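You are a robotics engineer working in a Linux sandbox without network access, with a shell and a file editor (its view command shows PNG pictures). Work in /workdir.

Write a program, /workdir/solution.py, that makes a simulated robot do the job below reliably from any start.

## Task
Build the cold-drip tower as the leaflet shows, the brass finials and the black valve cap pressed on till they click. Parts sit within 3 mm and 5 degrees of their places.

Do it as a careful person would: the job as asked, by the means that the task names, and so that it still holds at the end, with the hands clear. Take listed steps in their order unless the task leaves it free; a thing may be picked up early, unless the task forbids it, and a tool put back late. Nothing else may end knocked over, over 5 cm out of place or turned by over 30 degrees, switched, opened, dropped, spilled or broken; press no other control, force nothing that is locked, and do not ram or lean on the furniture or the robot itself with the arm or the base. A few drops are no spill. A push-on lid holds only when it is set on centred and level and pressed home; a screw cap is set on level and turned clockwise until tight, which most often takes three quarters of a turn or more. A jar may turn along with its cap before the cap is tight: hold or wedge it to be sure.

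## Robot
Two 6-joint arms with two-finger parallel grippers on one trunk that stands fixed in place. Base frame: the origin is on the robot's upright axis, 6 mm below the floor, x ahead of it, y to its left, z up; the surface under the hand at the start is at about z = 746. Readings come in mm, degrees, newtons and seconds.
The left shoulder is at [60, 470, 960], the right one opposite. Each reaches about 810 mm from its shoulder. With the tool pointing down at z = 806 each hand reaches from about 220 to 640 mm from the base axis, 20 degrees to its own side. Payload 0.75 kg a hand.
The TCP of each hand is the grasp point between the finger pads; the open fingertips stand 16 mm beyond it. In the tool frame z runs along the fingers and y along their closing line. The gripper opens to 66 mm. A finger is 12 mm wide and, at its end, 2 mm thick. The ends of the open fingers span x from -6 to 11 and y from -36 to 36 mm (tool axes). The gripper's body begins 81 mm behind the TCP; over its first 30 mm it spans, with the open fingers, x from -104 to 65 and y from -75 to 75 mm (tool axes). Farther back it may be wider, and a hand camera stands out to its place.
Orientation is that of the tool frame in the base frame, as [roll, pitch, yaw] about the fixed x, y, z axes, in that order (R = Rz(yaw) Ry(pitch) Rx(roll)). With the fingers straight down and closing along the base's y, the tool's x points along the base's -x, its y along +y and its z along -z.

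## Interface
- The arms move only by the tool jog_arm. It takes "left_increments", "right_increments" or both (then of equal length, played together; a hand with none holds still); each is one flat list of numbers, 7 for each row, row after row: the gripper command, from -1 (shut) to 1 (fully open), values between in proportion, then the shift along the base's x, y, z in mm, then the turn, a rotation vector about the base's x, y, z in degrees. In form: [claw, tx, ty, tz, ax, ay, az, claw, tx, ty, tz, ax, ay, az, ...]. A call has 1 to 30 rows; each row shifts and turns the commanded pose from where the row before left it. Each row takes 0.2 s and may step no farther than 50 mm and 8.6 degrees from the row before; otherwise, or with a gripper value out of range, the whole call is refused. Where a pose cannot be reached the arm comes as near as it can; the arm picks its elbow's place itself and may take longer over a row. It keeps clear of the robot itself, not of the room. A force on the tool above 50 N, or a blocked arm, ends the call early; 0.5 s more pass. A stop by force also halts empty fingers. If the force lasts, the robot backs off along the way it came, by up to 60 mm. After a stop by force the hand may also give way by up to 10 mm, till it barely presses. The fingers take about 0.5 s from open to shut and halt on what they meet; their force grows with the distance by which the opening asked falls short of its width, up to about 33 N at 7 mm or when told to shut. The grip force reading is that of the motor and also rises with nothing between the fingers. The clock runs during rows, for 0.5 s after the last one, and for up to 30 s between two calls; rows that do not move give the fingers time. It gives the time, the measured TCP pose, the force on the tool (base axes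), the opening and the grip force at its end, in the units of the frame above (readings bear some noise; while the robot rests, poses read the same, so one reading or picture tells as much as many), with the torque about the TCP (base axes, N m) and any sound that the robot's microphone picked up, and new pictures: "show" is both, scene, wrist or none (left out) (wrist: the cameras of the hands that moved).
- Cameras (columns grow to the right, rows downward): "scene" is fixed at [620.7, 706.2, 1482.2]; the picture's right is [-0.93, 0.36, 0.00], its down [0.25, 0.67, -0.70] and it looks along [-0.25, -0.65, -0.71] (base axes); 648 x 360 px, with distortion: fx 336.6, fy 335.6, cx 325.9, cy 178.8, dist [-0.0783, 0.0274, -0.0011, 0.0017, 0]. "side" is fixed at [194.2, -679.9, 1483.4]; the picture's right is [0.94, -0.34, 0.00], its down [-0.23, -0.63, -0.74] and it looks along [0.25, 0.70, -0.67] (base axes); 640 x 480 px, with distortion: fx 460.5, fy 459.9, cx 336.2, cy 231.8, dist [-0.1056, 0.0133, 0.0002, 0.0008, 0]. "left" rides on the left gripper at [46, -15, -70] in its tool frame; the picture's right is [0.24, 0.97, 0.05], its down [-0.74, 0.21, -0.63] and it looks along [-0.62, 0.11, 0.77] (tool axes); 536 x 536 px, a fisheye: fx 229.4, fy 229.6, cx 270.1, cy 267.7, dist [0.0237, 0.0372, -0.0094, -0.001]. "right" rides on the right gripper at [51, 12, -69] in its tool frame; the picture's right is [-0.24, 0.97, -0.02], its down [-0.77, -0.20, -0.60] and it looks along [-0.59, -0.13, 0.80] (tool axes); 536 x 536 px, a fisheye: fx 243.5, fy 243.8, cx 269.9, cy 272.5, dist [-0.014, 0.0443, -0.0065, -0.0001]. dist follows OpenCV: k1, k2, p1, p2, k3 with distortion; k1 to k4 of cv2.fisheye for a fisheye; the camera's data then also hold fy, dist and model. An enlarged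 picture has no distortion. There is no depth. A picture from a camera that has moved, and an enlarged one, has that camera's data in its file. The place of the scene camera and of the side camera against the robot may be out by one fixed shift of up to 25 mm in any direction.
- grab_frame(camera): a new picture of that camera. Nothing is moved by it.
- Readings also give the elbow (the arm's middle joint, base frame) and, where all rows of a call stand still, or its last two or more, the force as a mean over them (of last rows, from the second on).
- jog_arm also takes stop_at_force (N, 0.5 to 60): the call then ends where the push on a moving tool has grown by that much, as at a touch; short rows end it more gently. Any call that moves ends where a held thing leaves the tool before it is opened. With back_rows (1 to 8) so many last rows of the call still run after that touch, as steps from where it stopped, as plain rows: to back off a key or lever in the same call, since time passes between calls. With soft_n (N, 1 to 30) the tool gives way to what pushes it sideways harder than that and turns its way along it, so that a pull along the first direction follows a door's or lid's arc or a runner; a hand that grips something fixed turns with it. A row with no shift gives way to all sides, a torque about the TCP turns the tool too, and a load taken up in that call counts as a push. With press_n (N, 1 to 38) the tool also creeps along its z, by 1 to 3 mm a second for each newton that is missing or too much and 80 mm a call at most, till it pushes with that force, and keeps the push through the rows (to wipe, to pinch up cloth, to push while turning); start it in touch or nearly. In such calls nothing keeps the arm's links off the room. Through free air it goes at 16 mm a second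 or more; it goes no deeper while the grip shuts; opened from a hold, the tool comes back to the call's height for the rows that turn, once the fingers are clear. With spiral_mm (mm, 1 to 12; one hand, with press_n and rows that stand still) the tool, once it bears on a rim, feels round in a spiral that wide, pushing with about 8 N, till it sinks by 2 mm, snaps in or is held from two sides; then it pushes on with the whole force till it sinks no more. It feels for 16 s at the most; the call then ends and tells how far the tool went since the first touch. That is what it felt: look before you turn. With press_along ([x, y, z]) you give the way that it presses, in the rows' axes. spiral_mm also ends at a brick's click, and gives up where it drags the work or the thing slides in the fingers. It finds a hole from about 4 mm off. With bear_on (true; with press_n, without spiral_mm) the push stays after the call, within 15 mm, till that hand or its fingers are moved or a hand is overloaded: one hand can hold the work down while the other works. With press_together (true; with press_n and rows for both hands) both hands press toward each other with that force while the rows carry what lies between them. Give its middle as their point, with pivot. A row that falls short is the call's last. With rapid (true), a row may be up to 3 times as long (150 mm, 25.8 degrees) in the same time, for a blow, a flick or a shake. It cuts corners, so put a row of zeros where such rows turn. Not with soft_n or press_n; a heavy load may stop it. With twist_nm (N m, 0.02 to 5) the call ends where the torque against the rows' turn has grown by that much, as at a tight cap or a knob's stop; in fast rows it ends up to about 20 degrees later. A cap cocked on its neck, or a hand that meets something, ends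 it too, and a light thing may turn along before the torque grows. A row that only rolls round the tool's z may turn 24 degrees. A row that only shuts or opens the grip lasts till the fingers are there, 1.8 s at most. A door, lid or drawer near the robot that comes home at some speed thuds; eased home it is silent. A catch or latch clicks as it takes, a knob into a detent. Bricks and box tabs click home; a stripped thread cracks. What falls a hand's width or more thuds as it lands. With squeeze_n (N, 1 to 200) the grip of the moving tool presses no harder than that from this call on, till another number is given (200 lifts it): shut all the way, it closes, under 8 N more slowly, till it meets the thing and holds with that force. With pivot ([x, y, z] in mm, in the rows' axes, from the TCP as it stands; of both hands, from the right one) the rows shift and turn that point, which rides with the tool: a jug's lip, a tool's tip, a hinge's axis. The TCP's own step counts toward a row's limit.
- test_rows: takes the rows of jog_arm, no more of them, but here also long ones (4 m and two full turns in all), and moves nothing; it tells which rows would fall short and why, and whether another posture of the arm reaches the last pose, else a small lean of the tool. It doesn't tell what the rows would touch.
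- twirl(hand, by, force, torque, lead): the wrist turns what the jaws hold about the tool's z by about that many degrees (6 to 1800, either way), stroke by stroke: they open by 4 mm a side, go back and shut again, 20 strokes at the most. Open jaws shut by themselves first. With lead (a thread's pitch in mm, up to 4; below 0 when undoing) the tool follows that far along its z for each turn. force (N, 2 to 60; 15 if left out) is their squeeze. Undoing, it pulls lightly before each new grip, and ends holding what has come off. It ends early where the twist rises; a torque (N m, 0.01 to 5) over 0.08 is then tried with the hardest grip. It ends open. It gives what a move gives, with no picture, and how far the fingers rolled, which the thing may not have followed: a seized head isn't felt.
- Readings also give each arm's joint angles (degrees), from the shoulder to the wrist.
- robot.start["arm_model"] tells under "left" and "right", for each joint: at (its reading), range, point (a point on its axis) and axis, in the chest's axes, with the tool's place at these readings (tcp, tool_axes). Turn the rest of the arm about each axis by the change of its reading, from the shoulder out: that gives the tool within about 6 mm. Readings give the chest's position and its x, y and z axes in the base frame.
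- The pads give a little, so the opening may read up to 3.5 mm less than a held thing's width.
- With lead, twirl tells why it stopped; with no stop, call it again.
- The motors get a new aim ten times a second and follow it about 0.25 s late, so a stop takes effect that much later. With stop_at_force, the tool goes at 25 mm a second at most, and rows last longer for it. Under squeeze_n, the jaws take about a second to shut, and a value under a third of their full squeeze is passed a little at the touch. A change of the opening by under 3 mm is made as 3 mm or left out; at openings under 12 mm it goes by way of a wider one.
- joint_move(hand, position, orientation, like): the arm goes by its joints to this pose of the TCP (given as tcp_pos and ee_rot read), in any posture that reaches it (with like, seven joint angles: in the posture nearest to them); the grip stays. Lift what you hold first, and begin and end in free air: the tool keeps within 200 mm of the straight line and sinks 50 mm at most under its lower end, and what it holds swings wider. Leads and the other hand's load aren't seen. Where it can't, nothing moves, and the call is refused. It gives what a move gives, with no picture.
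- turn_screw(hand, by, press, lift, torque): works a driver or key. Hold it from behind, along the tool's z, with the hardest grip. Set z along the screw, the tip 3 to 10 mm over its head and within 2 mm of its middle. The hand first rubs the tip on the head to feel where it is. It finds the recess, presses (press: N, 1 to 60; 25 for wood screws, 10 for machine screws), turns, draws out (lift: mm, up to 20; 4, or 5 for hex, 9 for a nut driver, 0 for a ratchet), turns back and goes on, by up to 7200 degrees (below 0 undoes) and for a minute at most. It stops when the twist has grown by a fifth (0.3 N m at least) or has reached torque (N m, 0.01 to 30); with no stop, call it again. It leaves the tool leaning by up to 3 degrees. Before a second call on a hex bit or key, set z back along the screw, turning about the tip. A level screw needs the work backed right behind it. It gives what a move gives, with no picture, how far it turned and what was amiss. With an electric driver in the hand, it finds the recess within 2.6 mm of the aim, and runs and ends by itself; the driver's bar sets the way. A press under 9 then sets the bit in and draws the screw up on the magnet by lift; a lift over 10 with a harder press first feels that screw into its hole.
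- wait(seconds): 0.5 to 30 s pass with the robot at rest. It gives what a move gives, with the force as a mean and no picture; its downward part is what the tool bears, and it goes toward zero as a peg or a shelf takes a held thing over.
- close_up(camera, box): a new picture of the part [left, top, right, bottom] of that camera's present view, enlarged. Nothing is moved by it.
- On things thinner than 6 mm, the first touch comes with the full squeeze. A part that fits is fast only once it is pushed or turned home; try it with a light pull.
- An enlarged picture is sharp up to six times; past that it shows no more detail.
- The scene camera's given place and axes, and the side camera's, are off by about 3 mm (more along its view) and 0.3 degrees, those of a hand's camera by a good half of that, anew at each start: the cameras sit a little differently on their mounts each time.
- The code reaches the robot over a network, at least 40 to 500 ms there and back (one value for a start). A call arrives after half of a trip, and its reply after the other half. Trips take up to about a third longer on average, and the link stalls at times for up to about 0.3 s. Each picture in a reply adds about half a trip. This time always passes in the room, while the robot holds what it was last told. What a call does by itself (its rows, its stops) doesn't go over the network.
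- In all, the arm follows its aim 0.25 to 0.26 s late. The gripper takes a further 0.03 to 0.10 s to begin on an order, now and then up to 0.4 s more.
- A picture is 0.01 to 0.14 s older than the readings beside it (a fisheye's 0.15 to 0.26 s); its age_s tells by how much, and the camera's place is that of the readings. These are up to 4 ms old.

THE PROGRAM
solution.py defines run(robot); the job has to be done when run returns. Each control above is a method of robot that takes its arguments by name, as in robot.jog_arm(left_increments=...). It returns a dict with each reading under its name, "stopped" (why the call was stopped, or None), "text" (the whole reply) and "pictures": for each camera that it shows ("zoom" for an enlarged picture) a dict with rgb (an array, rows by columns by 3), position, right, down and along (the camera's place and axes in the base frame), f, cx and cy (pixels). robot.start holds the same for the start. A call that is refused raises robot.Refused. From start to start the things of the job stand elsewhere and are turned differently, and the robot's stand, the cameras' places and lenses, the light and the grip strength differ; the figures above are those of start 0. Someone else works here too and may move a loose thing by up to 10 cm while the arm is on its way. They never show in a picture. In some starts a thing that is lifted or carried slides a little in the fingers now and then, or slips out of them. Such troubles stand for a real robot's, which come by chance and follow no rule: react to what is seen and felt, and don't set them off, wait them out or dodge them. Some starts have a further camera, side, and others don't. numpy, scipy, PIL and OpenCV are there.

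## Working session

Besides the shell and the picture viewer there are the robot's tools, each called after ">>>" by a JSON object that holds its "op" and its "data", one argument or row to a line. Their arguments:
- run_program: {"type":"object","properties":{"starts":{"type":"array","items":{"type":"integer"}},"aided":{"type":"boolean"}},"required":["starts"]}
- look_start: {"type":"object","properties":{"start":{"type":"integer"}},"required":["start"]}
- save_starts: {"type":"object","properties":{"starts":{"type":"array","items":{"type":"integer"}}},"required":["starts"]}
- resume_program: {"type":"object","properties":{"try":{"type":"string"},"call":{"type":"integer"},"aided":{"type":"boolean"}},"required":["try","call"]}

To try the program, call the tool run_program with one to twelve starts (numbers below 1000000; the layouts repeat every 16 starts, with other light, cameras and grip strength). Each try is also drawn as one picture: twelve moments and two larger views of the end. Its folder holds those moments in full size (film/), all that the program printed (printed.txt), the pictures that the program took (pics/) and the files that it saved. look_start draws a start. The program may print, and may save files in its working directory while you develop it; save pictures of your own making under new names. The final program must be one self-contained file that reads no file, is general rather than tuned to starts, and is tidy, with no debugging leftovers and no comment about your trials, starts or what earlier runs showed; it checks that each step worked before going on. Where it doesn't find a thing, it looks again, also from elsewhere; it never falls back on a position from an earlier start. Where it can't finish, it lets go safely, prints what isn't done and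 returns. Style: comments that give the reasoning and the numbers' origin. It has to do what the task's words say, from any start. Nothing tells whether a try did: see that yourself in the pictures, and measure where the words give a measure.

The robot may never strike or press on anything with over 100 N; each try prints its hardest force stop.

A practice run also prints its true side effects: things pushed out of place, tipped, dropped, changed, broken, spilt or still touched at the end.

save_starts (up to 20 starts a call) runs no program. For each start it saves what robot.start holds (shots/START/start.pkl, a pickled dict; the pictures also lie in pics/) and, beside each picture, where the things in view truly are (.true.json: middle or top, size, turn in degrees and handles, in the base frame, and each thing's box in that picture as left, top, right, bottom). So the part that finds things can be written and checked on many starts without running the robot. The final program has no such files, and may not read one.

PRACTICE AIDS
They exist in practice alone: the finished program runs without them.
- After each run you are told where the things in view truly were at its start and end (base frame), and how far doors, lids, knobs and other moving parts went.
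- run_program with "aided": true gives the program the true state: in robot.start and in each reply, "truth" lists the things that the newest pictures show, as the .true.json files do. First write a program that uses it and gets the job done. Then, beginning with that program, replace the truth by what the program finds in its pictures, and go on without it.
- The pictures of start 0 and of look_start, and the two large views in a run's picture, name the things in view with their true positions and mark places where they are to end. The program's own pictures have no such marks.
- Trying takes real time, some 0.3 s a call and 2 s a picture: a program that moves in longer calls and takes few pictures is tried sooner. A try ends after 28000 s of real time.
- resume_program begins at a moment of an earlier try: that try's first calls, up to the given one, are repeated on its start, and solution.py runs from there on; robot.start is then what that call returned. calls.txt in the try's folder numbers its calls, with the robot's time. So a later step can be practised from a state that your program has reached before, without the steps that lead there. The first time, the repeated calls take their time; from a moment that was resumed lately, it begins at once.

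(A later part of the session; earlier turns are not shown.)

```bash
cd /workdir && for s in 33 34 36 37 38 41 43 44 46 47; do echo "=== $s"; grep -v '^   #' runs/022_start$s/trace.txt | tail -14 | cut -c1-170; done
```

```text
=== 33
TROUBLE cylinder stopped in row 9 (right hand): the held thing left the tool; the commanded pose is now the measured one 253
lost at [ 403.2 -241.6   44.5]
~~~~~~~~^^^^^^^^^^^^^^^
  File "solution.py", line 1900, in confirm
    self.kit.identify(part, views, list(offers[close][:4]))
    ~~~~~~~~~~~~~~~~~^^^^^^^^^^^^^^^^^^^^^^^^^^^^^^^^^^^^^^
  File "solution.py", line 1226, in identify
    REC.offer(T, propped, match, lengths[-1]) #DEV
    ~~~~~~~~~^^^^^^^^^^^^^^^^^^^^^^^^^^^^^^^^
  File "solution.py", line 2264, in offer
    def offer(s,T,p,m,l): s.ev=getattr(s,'ev',[])+['%d'%(100*l[0]/max(l[1],1))]
                               ~~~~~~~~~~~~~~~~~~^~~~~~~~~~~~~~~~~~~~~~~~~~~~~~
TypeError: unsupported operand type(s) for +: 'function' and 'list'

=== 34
  route shortfall 0.84 [34.  4.]
TROUBLE finial no free way 531
~~~~~~~~^^^^^^^^^^^^^^^
  File "solution.py", line 1900, in confirm
    self.kit.identify(part, views, list(offers[close][:4]))
    ~~~~~~~~~~~~~~~~~^^^^^^^^^^^^^^^^^^^^^^^^^^^^^^^^^^^^^^
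  File "solution.py", line 1226, in identify
    REC.offer(T, propped, match, lengths[-1]) #DEV
    ~~~~~~~~~^^^^^^^^^^^^^^^^^^^^^^^^^^^^^^^^
  File "solution.py", line 2264, in offer
    def offer(s,T,p,m,l): s.ev=getattr(s,'ev',[])+['%d'%(100*l[0]/max(l[1],1))]
                               ~~~~~~~~~~~~~~~~~~^~~~~~~~~~~~~~~~~~~~~~~~~~~~~~
TypeError: unsupported operand type(s) for +: 'function' and 'list'

=== 36
  towed [ 4.3 -3.9  2.9] 15.0 21.8 [14.8 -0.8  1.4]
TROUBLE base stopped in row 8 (right hand): the held thing left the tool; the commanded pose is now the measured one 52
~~~~~~~~^^^^^^^^^^^^^^^
  File "solution.py", line 1900, in confirm
    self.kit.identify(part, views, list(offers[close][:4]))
    ~~~~~~~~~~~~~~~~~^^^^^^^^^^^^^^^^^^^^^^^^^^^^^^^^^^^^^^
  File "solution.py", line 1226, in identify
    REC.offer(T, propped, match, lengths[-1]) #DEV
    ~~~~~~~~~^^^^^^^^^^^^^^^^^^^^^^^^^^^^^^^^
  File "solution.py", line 2264, in offer
    def offer(s,T,p,m,l): s.ev=getattr(s,'ev',[])+['%d'%(100*l[0]/max(l[1],1))]
                               ~~~~~~~~~~~~~~~~~~^~~~~~~~~~~~~~~~~~~~~~~~~~~~~~
TypeError: unsupported operand type(s) for +: 'function' and 'list'

=== 37
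  route shortfall 0.84 [50.  1.]
TROUBLE finial no free way 491
~~~~~~~~^^^^^^^^^^^^^^^
  File "solution.py", line 1900, in confirm
    self.kit.identify(part, views, list(offers[close][:4]))
    ~~~~~~~~~~~~~~~~~^^^^^^^^^^^^^^^^^^^^^^^^^^^^^^^^^^^^^^
  File "solution.py", line 1226, in identify
    REC.offer(T, propped, match, lengths[-1]) #DEV
    ~~~~~~~~~^^^^^^^^^^^^^^^^^^^^^^^^^^^^^^^^
  File "solution.py", line 2264, in offer
    def offer(s,T,p,m,l): s.ev=getattr(s,'ev',[])+['%d'%(100*l[0]/max(l[1],1))]
                               ~~~~~~~~~~~~~~~~~~^~~~~~~~~~~~~~~~~~~~~~~~~~~~~~
TypeError: unsupported operand type(s) for +: 'function' and 'list'

=== 38
  towed [ 19.  -12.7   3.2] 8.6 22.8 [ -1.7 -11.2   9.7]
TROUBLE base stopped in row 6 (right hand): the held thing left the tool; the commanded pose is now the measured one 49
~~~~~~~~^^^^^^^^^^^^^^^
  File "solution.py", line 1900, in confirm
    self.kit.identify(part, views, list(offers[close][:4]))
    ~~~~~~~~~~~~~~~~~^^^^^^^^^^^^^^^^^^^^^^^^^^^^^^^^^^^^^^
  File "solution.py", line 1226, in identify
    REC.offer(T, propped, match, lengths[-1]) #DEV
    ~~~~~~~~~^^^^^^^^^^^^^^^^^^^^^^^^^^^^^^^^
  File "solution.py", line 2264, in offer
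    def offer(s,T,p,m,l): s.ev=getattr(s,'ev',[])+['%d'%(100*l[0]/max(l[1],1))]
                               ~~~~~~~~~~~~~~~~~~^~~~~~~~~~~~~~~~~~~~~~~~~~~~~~
TypeError: unsupported operand type(s) for +: 'function' and 'list'

=== 41
missing ['finial'] scale 0.982
^^^^^^^^^^^^^^^^^^^^^^^
  File "solution.py", line 1900, in confirm
    self.kit.identify(part, views, list(offers[close][:4]))
    ~~~~~~~~~~~~~~~~~^^^^^^^^^^^^^^^^^^^^^^^^^^^^^^^^^^^^^^
  File "solution.py", line 1226, in identify
    REC.offer(T, propped, match, lengths[-1]) #DEV
    ~~~~~~~~~^^^^^^^^^^^^^^^^^^^^^^^^^^^^^^^^
  File "solution.py", line 2264, in offer
    def offer(s,T,p,m,l): s.ev=getattr(s,'ev',[])+['%d'%(100*l[0]/max(l[1],1))]
                               ~~~~~~~~~~~~~~~~~~^~~~~~~~~~~~~~~~~~~~~~~~~~~~~~
TypeError: unsupported operand type(s) for +: 'function' and 'list'

=== 43
TROUBLE shelf stopped in row 6 (left hand): the held thing left the tool; the commanded pose is now the measured one 206
lost at [449.9 363.1  49.8]
~~~~~~~~^^^^^^^^^^^^^^^
  File "solution.py", line 1900, in confirm
    self.kit.identify(part, views, list(offers[close][:4]))
    ~~~~~~~~~~~~~~~~~^^^^^^^^^^^^^^^^^^^^^^^^^^^^^^^^^^^^^^
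  File "solution.py", line 1226, in identify
    REC.offer(T, propped, match, lengths[-1]) #DEV
    ~~~~~~~~~^^^^^^^^^^^^^^^^^^^^^^^^^^^^^^^^
  File "solution.py", line 2264, in offer
    def offer(s,T,p,m,l): s.ev=getattr(s,'ev',[])+['%d'%(100*l[0]/max(l[1],1))]
                               ~~~~~~~~~~~~~~~~~~^~~~~~~~~~~~~~~~~~~~~~~~~~~~~~
TypeError: unsupported operand type(s) for +: 'function' and 'list'

=== 44
  File "solution.py", line 2233, in run
    job.build()
    ~~~~~~~~~^^
  File "solution.py", line 2214, in build
    self.survey()
    ~~~~~~~~~~~^^
  File "solution.py", line 1840, in survey
    arm.swing(arm.chain.inverse(self.station(arm, *station)))
    ~~~~~~~~~^^^^^^^^^^^^^^^^^^^^^^^^^^^^^^^^^^^^^^^^^^^^^^^^
  File "solution.py", line 1314, in swing
    self.ways = np.where(q > self.q, 1, -1)
                         ^^^^^^^^^^
TypeError: '<' not supported between instances of 'float' and 'NoneType'

=== 46
carafe right lean 30 cost 0.7 inf
TROUBLE carafe it is not where it was 71
~~~~~~~~^^^^^^^^^^^^^^^
  File "solution.py", line 1900, in confirm
    self.kit.identify(part, views, list(offers[close][:4]))
    ~~~~~~~~~~~~~~~~~^^^^^^^^^^^^^^^^^^^^^^^^^^^^^^^^^^^^^^
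  File "solution.py", line 1226, in identify
    REC.offer(T, propped, match, lengths[-1]) #DEV
    ~~~~~~~~~^^^^^^^^^^^^^^^^^^^^^^^^^^^^^^^^
  File "solution.py", line 2264, in offer
    def offer(s,T,p,m,l): s.ev=getattr(s,'ev',[])+['%d'%(100*l[0]/max(l[1],1))]
                               ~~~~~~~~~~~~~~~~~~^~~~~~~~~~~~~~~~~~~~~~~~~~~~~~
TypeError: unsupported operand type(s) for +: 'function' and 'list'

=== 47
dark post left lean 30 cost 1.1 inf
TROUBLE dark post it is not where it was 80
~~~~~~~~^^^^^^^^^^^^^^^
  File "solution.py", line 1900, in confirm
    self.kit.identify(part, views, list(offers[close][:4]))
    ~~~~~~~~~~~~~~~~~^^^^^^^^^^^^^^^^^^^^^^^^^^^^^^^^^^^^^^
  File "solution.py", line 1226, in identify
    REC.offer(T, propped, match, lengths[-1]) #DEV
    ~~~~~~~~~^^^^^^^^^^^^^^^^^^^^^^^^^^^^^^^^
  File "solution.py", line 2264, in offer
    def offer(s,T,p,m,l): s.ev=getattr(s,'ev',[])+['%d'%(100*l[0]/max(l[1],1))]
                               ~~~~~~~~~~~~~~~~~~^~~~~~~~~~~~~~~~~~~~~~~~~~~~~~
TypeError: unsupported operand type(s) for +: 'function' and 'list'
```

```bash
cd /workdir && cat src/h_job.py
```

```text
# ---------------------------------------------------------------- the job

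# Poses of the left hand (x, y, z, azimuth toward the middle, lean); the right hand's are mirrored.
PARK = (300, 480, 1100, 0, 10)
SURVEY = [(420, 570, 1080, 60, 25), (510, 400, 1090, 0, 0), (460, 200, 1090, 20, 3), (330, 110, 1070, 0, 25),
          (340, 370, 1070, 15, 25)]
HAUNTS = [np.array([x, y, 0]) for x in (340, 590) for y in (-390, -130, 130, 390)]   # to search all within reach
PRESSED = ("finial", "cap")


def padded(points, margin):
    return np.vstack([points + margin * axis for axis in np.vstack([np.eye(3), -np.eye(3)])])


class Job:
    def __init__(self, robot):
        self.belief = Belief()
        self.arms = [Arm(robot, side, self.belief) for side in ("left", "right")]
        self.kit = Kit(self.belief, self.arms)
        self.planner = Planner(self.kit)
        self.tried, self.undone = [], []

    # ------------------------------------------------------------ getting about and looking

    def station(self, arm, x, y, z, azimuth, lean):
        return pose([x, y * arm.outward, z], tool_rotation(-azimuth * arm.outward * DEG, lean * DEG))

    def travel(self, arm, T, roll=0.0):
        """Goes to a pose by a free way; the other hand, if empty and in the way, makes room."""
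        goal, other = arm.calibration.readings_for(T, roll), self.planner.other(arm)
        if goal is None:
            raise Trouble("out of reach")
        try:
            self.follow(arm, goal)
        except Barred:
            if other.held:
                raise
            print("  barred") #DEV
            self.follow(other, other.chain.inverse(self.station(other, *PARK)))
            self.follow(arm, goal)

    def follow(self, arm, goal):
        for q in self.planner.route(arm, goal) if np.abs(goal - arm.q).max() > DEG else ():
            if arm.held and min(q[4] * np.sign(arm.q[4]), abs(arm.q[4])) > 8 * DEG:     # rows can't pass a straight wrist
                arm.glide(q)
                continue
            if not arm.held:
                with suppress(Barred):                  # the robot refuses a swing that bulges far from the straight line
                    arm.swing(q)
                    continue
            for stop in np.linspace(arm.q, q, 5)[1:]:
                arm.swing(stop)

    def peer(self, arm, points, distance, turn, lean, worker=None, skip=0):
        """Brings a camera to where it sees the points, passing over the best places if told to; tells if it could."""
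        for T in self.planner.vantages(arm, points, distance, turn, lean, worker)[skip:40:5]:
            with suppress(Barred):
                self.travel(arm, T)
                return True
        return False

    def watch(self, arm, part, worker, skip=0):
        """Brings the other hand to where it sees this one put the part in."""
        mouth = apply(self.kit.target(part), ring_points(min(part.shape.radius, POST_CIRCLE), part.entry + 5, 20)[0])
        self.peer(self.planner.other(arm), mouth, 200, 0, 50, worker, skip)

    def hover(self, arm, T, height):
        """Goes to so much above T, in the posture from which the tool can come straight down to it."""
        here, roll = arm.frame().T, 0.0
        if np.linalg.norm((T - here)[:2, 3]) < 15 and np.linalg.norm(between(here, T)[3:]) < 8 * DEG:
            return arm.line(raised(here, T[2, 3] + height - here[2, 3]))
        for level in np.linspace(0, height, 5):
            q = arm.calibration.readings_for(raised(T, level), roll)
            roll = roll if q is None else q[3]
        self.travel(arm, raised(T, height), roll)

    def park(self, arm):
        self.travel(arm, self.station(arm, *PARK))

    def look(self, arm, parts, points=None):
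        """Takes a picture and learns from it; returns the parts that it shows where they may be."""
        view = arm.view(points)
        seen = [part for part in parts if self.kit.spot(view, part)]
        REC.look(self, view, view.shown, seen) #DEV
        return seen

    def around(self, part, margin):
        """Points that enclose the part."""
        return padded(apply(part.frame().T, hull_points(part)), margin)

    def circle(self, arm, point):
        """Pictures of a place on the table from above and from two sides."""
        ring = ring_points(60, self.belief.table + 30, 30, point * [1, 1, 0])[0]
        return [arm.view() for turn, lean in ((50, 28), (0, 5), (-50, 28)) if self.peer(arm, ring, 295, turn, lean)]

    def free_arms(self, point):
        """The empty hands that can look down on a point, the nearer one first."""
        reaches = {arm: np.linalg.norm((point - arm.chain.shoulder)[:2]) for arm in self.arms if not arm.held}
        return [arm for rank, arm in enumerate(sorted(reaches, key=reaches.get)) if not rank or reaches[arm] < 780]

    def survey(self):
        kit, views = self.kit, []
        for arm in self.arms:
            arm.swing(self.planner.aloft(arm, arm.q, 1080))
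            arm.swing(arm.chain.inverse(self.station(arm, *PARK)))
        for change in np.outer((0, 1, -1), (35, -45, 15, -10, 4)):
            for arm, station in product(self.arms, SURVEY + change):
                arm.swing(arm.chain.inverse(self.station(arm, *station)))
                views.append(arm.view())
                kit.seat_camera(views[-1])
            blank = self.belief.x.copy(), self.belief.P.copy()
            if kit.calibrate(views):
                break
            self.belief.x, self.belief.P = blank
        else:
            raise Lost("the base and the shelves are not all to be seen")
        kit.find_trays(kit.posed(views))
        self.planner.mark_out()
        for arm, tray in zip(self.arms, kit.trays):
            for view in self.circle(arm, tray.middle()):
                arm.calibration.moved_to(view.q)
                for part in [kit.base] + kit.of("shelf") + [tray]:
                    match = kit.match(view, part)
                    if match.quality > 0.42 and match.share > 0.4:
                        kit.accept(part, match)
                views.append(view)
            self.park(arm)
        for least in (40, 0):                           # large parts first, whose details would pass for small ones
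            kit.find(kit.posed(views), [part for part in kit.parts
                                        if not part.found and part.shape.height + part.shape.radius > least])
        print("missing", [p.kind for p in kit.parts if not p.found], "scale %.3f" % self.belief.scale) #DEV
        for part in kit.parts:
            if not part.found:
                self.search(part)

    def search(self, part):
        """Looks for a part that has moved or fallen: where it was last, around there, then all over the work."""
        kit, guesses = self.kit, [part.frame().T] * part.found
        last = next(other for other in [part] + kit.of(part.kind) + kit.trays if other.found).middle()
        places = [last] + sorted(HAUNTS, key=lambda place: np.hypot(*(place - last)[:2]))
        if part.found and part.holder in self.arms:
            guesses = [T for T in (part.taken_from, kit.target(part), raised(kit.target(part), part.entry))
                       if np.hypot(*(T - guesses[0])[:2, 3]) < 15]
        if self.confirm(part, guesses):
            return
        for place in places:
            views = []
            for arm in self.free_arms(place)[::-1]:
                if not self.planner.other(arm).held:
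                    self.park(self.planner.other(arm))
                views += self.circle(arm, place)
            offers = kit.candidates(kit.posed(views), part.kind, place)
            REC.search(self, part, place, views) #DEV
            if self.confirm(part, [T for merit, T in offers[:12] if merit > max(0.5, offers[0][0] - 0.4)]):
                return
        raise Lost("it is nowhere to be seen")

    def confirm(self, part, offers):
        """Settles, in enlarged pictures from two sides, which of the poses on offer the part has, if any."""
        offers, part.found = np.array(offers), False
        for _ in range(4):
            if part.found or not len(offers):
                break
            middles = offers[:, :3, 3] + offers[:, :3, 2] * part.shape.height / 2
            close = np.linalg.norm(middles - middles[0], axis=1) < 30
            arm, hull = self.free_arms(middles[0])[0], apply(offers[0], hull_points(part))
            views = [arm.view(padded(hull, 16)) for turn in (55, -55) if self.peer(arm, hull, 250, turn, 25)]
            self.kit.identify(part, views, list(offers[close][:4]))
            REC.identified(self, part, views, offers[0]) #DEV
            offers = offers[~close]
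        return part.found

    def drag(self, arm, goal):
        """Short strokes, each pulling harder by as much as the last fell behind."""
        pull = 2.0
        for _ in range(12):
            left = (goal - arm.frame().T)[:3, 3] * [1, 1, 0]
            if np.linalg.norm(left) < 6 or pull > 14:
                break
            aim = pose(-unit(left) * max(np.linalg.norm(left) - 25, 0)) @ goal
            arm.line(aim, 4, push=pull * unit(left) - 3 * UP)
            pull += 0.3 * (aim - arm.frame().T)[:3, 3] @ unit(left)
            print("  towed", (arm.frame().T - aim)[:3, 3], "%.1f" % pull, arm.opening, arm.force) #DEV
        arm.line(arm.frame().T, push=0 * UP)

    def draw_base(self, base, towing):
        """Slides the base within easy reach of both arms, unless that has been given up, and looks at it."""
        for _ in range(3 * towing):
            shift = (self.planner.site() - base.frame().T[:3, 3]) * [1, 1, 0]
            print("shift", shift) #DEV
            if np.linalg.norm(shift) < 25:
                break
            arm, grasp = self.planner.tow(shift)
            self.approach(arm, base, grasp)
            arm.line(base.frame().T @ grasp, 2, push=-4 * UP)
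            before = arm.frame().T
            self.close_on(arm, base)
            try:
                self.drag(arm, pose(shift) @ before)
            finally:
                moved = (arm.frame().T - before)[:3, 3] * [1, 1, 0]
                base.link.become(Frame(pose(moved)) @ base.frame(), spread((5, 5, 0.3), (0.1, 0.1, 6)))
            self.let_go(arm, base)
            if not self.look(arm, [base], self.around(base, 15)):
                raise Trouble("it did not follow the hand")
        for arm in self.arms:
            self.peer(arm, self.around(base, 0)[::7] + 25 * UP, 270, 0, 30)
            if not self.look(arm, [base], self.around(base, 15)):
                raise Trouble("it is not where it was")
            self.park(arm)

    # ------------------------------------------------------------ one part

    def approach(self, arm, part, grasp):
        """Brings the open fingers to just above the grasp, looking at the part on the way."""
        lift, opening = self.planner.lift_for(part), self.planner.opening_for(part)
        self.tried = [part.frame().T @ grasp]
        self.hover(arm, part.frame().T @ grasp, lift)
        part.link.loosen(part.slid(1.5, 1.5))
        if not self.look(arm, [part], self.around(part, 12)):
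            raise Trouble("it is not where it was")
        if opening < 63:
            arm.grip(opening)
        arm.line(raised(part.frame().T @ grasp, lift - LIFT + 12))
        if not self.look(arm, [part], self.around(part, 6)):
            raise Trouble("it is not where it was")
        self.descend(arm, part.frame().T @ grasp, (15, 7))

    def descend(self, arm, T, heights):
        """Comes down toward T in stages, each of which corrects the last."""
        for height in heights:
            arm.line(raised(T, height), 3.5)
            if (arm.frame().T - T)[2, 3] > height + 9:
                raise Trouble("something is in the hand's way")

    def holds(self, arm, part):
        return -5 < arm.opening - GRIPS[part.kind][0] * self.belief.scale < 3      # the pads give by up to 3.5 mm

    def close_on(self, arm, part):
        arm.grip(0)
        print("  opening %.1f of %.1f" % (arm.opening, GRIPS[part.kind][0] * self.belief.scale)) #DEV
        if not self.holds(arm, part):
            raise Trouble("the fingers did not get it")

    def pick(self, arm, part, grasp):
        self.approach(arm, part, grasp)
        arm.line(part.frame().T @ grasp, 2, push=0 * UP)
        print("  at grasp", (arm.frame().T - part.frame().T @ grasp)[:3, 3]) #DEV
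        self.close_on(arm, part)
        part.pass_to(arm, spread(0, 0))
        arm.held, part.taken_from = part, part.frame().T
        aside = apply(part.link.T @ grasp, PAD)[1]      # the shutting fingers have centred it between them
        part.link.become(Frame(pose([0, -aside, 0])) @ part.link.frame(), part.doubt(1.5, 2))
        down = arm.frame().T
        arm.line(raised(down, LIFT + 15), 4)
        if not (self.in_hand(arm, part, 0) or self.in_hand(arm, part, 7)):
            arm.line(down, 3, push=0 * UP)
            part.pass_to(None, spread(0, 0))
            self.let_go(arm, part)
            raise Trouble("what the fingers got does not look like it")

    def in_hand(self, arm, part, doubt):
        """Looks at the held part, allowing that it has slid by so many mm and degrees; tells if it shows."""
        part.link.loosen(part.doubt(doubt, doubt))
        return self.look(arm, [part], self.around(part, 8 + 1.5 * doubt))

    def lay_down(self, arm, part):
        """Puts the part in the hand down on a tray."""
        planner = self.planner
        _, rest = planner.berth(arm, part, inv(part.link.T), planner.rests(arm, part), planner.room(arm, hands=False))
        if rest is None:
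            rest = part.taken_from
        self.hover(arm, rest @ inv(part.link.T), 40)
        self.in_hand(arm, part, 2.5)
        self.descend(arm, rest @ inv(part.link.T), (20, 8))
        arm.line(rest @ inv(part.link.T), 2, push=-2 * UP)
        print("  laid", part.frame().T[:3, 3], part.frame().T[:3, 2], (part.frame().T - rest)[:3, 3]) #DEV
        part.pass_to(None, part.doubt(2, 3))
        self.let_go(arm, part)

    def take(self, part):
        """Picks the part up so that it can be put in; if no grasp suits that, it is first laid down better."""
        planner = self.planner
        for _ in range(4):
            planner.mark_out()
            cost, arm, grasp = planner.choose(part, lambda arm: planner.seats(part))
            relay = planner.choose(part, lambda arm: planner.rests(arm, part)) if cost > 25 else (np.inf,)
            print(part.kind, arm and arm.side, arm and "lean %.0f" % (np.arccos(-grasp[2, 2]) / DEG), "cost %.1f %.1f" % (cost, relay[0])) #DEV
            if cost < relay[0] + 15:
                return self.pick(arm, part, grasp)
            if relay[0] == np.inf:
                break
            _, arm, grasp = relay
            self.pick(arm, part, grasp)
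            self.lay_down(arm, part)
        raise Trouble("no hand can take it and put it in")

    def let_go(self, arm, part):
        arm.held = None
        if arm.claw < 1:
            arm.grip(arm.opening + 9)
        for lift in np.array([1, 0.6, 0.3]) * (self.planner.lift_for(part) + 10):
            if self.planner.strain(arm, raised(arm.frame().T, lift), 0) < np.inf:
                arm.line(raised(arm.frame().T, lift), 5)
                break
        arm.grip(66)

    def marks(self, part):
        """The parts of the tower by which this one's place is told: the topmost flat one, and its guides."""
        decks = [other for other in self.kit.parts[:self.kit.parts.index(part)] if other.kind in ("base", "shelf", "lid")]
        return decks[-1:] + [guide for guide in self.kit.guides(part) if guide is not decks[-1]]

    def sight(self, part, doubt):
        """Both cameras look at the part and its place, allowing that it or the tower has shifted by so much."""
        part.link.loosen(part.doubt(doubt, doubt))
        self.kit.base.link.loosen(spread((0.5, 0.5, 0), (0, 0, 0.25)) * doubt)
        for guide in self.kit.guides(part):
            guide.link.loosen(guide.doubt(0, WOBBLE.get(guide.kind, 0) * doubt / 3))
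        seen = set()
        for arm in sorted(self.arms, key=lambda arm: arm.held is None):
            mouth = apply(self.kit.target(part), ring_points(part.shape.radius + 20, part.entry - 20, 20)[0])
            seen.update(self.look(arm, self.marks(part) + [part], np.vstack([self.around(part, 4 * doubt), mouth])))
        if part not in seen:
            raise Trouble("it does not show at its place")
        if seen == {part} and part.holder in self.arms:
            raise Astray("the tower does not show")

    def place(self, arm, part):
        kit, planner = self.kit, self.planner
        part.guides, part.entry = part.stages[0]
        _, seat = planner.berth(arm, part, inv(part.link.T), planner.seats(part), planner.room(arm, hands=False))
        if seat is None:
            self.lay_down(arm, part)
            raise Trouble("it has turned in the fingers")
        berth, tool = inv(kit.target(part)) @ seat, seat @ inv(part.link.T)
        self.watch(arm, part, tool)
        self.hover(arm, tool, kit.headroom(part) + 30 - berth[2, 3])
        floors = [entry * self.belief.scale + 12 for _, entry in part.stages[1:]] + [berth[2, 3]]
        for (part.guides, part.entry), floor in zip(part.stages, floors):
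            self.thread(arm, part, pose(rotation=berth[:3, :3]), floor)
        for settled in [part] + [kit.parts[index] for index in part.stages[0][0] if kit.parts[index].kind in WOBBLE]:
            kit.install(settled)
        self.let_go(arm, part)

    def thread(self, arm, part, turn, floor):
        """Brings the part onto its guides and down along them, to so much above its place."""
        entry = part.entry * self.belief.scale

        def tool(height):
            return raised(self.kit.target(part), height) @ turn @ inv(part.link.T)

        def miss():
            return (part.frame().T - self.kit.target(part))[:3, 3]

        def sinks(height):
            for push in (0, 2.5):
                arm.line(tool(height), 2, push=-push * UP)
                print("  down %.0f" % height, miss() - UP * height, arm.force) #DEV
                if miss()[2] < height + 2.5 + (entry - height) / 15:
                    return True
            return False

        for attempt in range(8):
            if attempt in (2, 4, 6):
                self.watch(arm, part, tool(0), 2 * attempt)
            self.sight(part, 2.5)
            print("  miss", miss() - UP * entry, "tilt", part.frame().T[:2, 2] / DEG) #DEV
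            arm.line(tool(entry + 10), 4)
            self.sight(part, 1)
            for _ in range(4):
                arm.line(tool(entry + 6), 2)
                arm.line(tool(entry + 2.5), 2)
                print("  near", miss() - UP * entry) #DEV
                if np.hypot(*miss()[:2]) < 1.0:
                    break
                arm.line(tool(entry + 10), 4)
            if all(sinks(height) for height in np.linspace(max(entry - 5.5, 0), floor, int((entry - floor) / 12) + 2)):
                break
            print("stuck", part.kind, miss() - UP * entry) #DEV
        else:
            raise Trouble("it does not go in")
        if floor < 1:
            arm.line(tool(0), 2, push=-2 * UP)
        print("  in", miss(), arm.force) #DEV

    def inspect(self, part, proud):
        """Sees whether the part sits at its place, or no more than so much proud of it."""
        wobble = WOBBLE.get(part.kind, 0)
        part.link.loosen(part.doubt((0, 0, 3), wobble))
        self.kit.base.link.loosen(spread((1.5, 1.5, 0), (0, 0, 1)))
        self.sight(part, 1)
        off = between(pose(part.place), part.link.T)
        print("  left at", off / spread(1, 1)) #DEV
        if not self.kit.sits(part, proud):
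            raise Trouble("it sits off its place")
        self.belief.assume(part.link.frame().J, -off, spread((0.4, 0.4, 0.7 + proud), 0.15 + wobble))   # the seats' play

    def press(self, part):
        """Bears on the part with shut fingers, harder and harder, till it clicks."""
        arm, touch = self.planner.poke(part)
        self.tried = [part.frame().T @ touch]
        self.watch(arm, part, part.frame().T @ touch)
        self.hover(arm, part.frame().T @ touch, 30)
        self.look(arm, [part], self.around(part, 12))
        arm.grip(0)
        self.descend(arm, part.frame().T @ touch, (15, 7, 2))
        for push in range(0, 80, 4):
            arm.line(raised(part.frame().T @ touch, -4), 2, push=-push * UP)
            slid = (arm.frame().T - part.frame().T @ touch)[:3, 3]
            print("  press", arm.side[0], push, slid, arm.force, arm.clicks) #DEV
            if arm.clicks or arm.force[2] > 38 or np.linalg.norm(slid) > 6:     # the stiffest fits take about 28 N
                break
        arm.line(raised(part.frame().T @ touch, -2), 2, push=0 * UP)
        self.let_go(arm, part)

    def clicked(self):
        return any(arm.clicks for arm in self.arms)

    def fit(self, part):
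        proud = part.entry / 2 if part.kind in PRESSED else 0
        if part.holder is None and self.kit.sits(part, proud):
            self.kit.install(part)
        if part.holder is None:
            self.take(part)
        if part.holder in self.arms:
            self.place(part.holder, part)
        if not proud:
            return self.inspect(part, 0)
        for _ in range(4):
            if self.clicked():
                return self.kit.install(part)
            self.inspect(part, proud)
            self.press(part)
        if not self.clicked():
            self.undone.append("a %s is on, but was not heard to click" % part.kind)

    def back_off(self, part):
        """Lifts the hands out of the work; only one that still has the part stays shut."""
        for arm in self.arms:
            if arm.held and self.holds(arm, part):
                self.in_hand(arm, part, 7)
                with suppress(Trouble):
                    arm.line(raised(arm.frame().T, part.stages[0][1] + 10))
            elif arm.claw < 1 or self.planner.room(arm)(apply(arm.frame().T, finger_points(66))).min() < 15:
                if arm.held: print("lost at", part.frame().T[:3, 3] - UP * self.belief.table) #DEV
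                self.let_go(arm, part)

    def recover(self, part, trouble):
        """After a mishap, finds what is lost. If the part lies as it did, the next try is to be made another way."""
        self.back_off(part)
        if isinstance(trouble, Astray):
            self.search(self.kit.base)
        if not any(arm.held for arm in self.arms):
            before = part.middle()
            self.search(part)
            if np.linalg.norm(part.middle() - before) < 8:
                self.planner.mishaps += self.tried

    def step(self, part):
        """Does one step of the leaflet, trying again after mishaps."""
        trouble, self.planner.mishaps = None, []
        for arm in self.arms:
            arm.clicks = 0
        for attempt in range(8):
            try:
                if trouble or not part.found:
                    self.recover(part, trouble)
                return self.draw_base(part, attempt < 3) if part is self.kit.base else self.fit(part)
            except Trouble as latest:
                trouble = latest
                print("TROUBLE", part.kind, trouble, REC.n) #DEV
                if "no hand" in str(trouble) and attempt > 1: break #DEV
                if isinstance(trouble, Lost):
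                    break
        raise trouble

    def build(self):
        if self.kit.base.found: self.survey = self.draw_base = lambda *a: 0 #DEV
        left = list(self.kit.parts)
        left = [part for part in left if part.holder is not self.kit.base] #DEV
        try:
            self.survey()
            while left:
                REC.mark(self, left[0]) #DEV
                self.step(left[0])
                left.pop(0)
        except Trouble as trouble:
            self.undone += ["%s (%s)" % (left[0].kind, trouble)] + [part.kind for part in left[1:]]
            with suppress(Trouble):
                self.back_off(left[0])
                if any(arm.held for arm in self.arms):
                    self.lay_down(left[0].holder, left[0])
        for arm in self.arms:
            with suppress(Trouble):
                self.park(arm)


def run(robot):
    job = Job(robot)
    job = REC.resume(job) #DEV
    job.build()
    print("Not done: " + ", ".join(job.undone) if job.undone else "The tower is built.")
    _print(job.undone[:1]) #DEV
```

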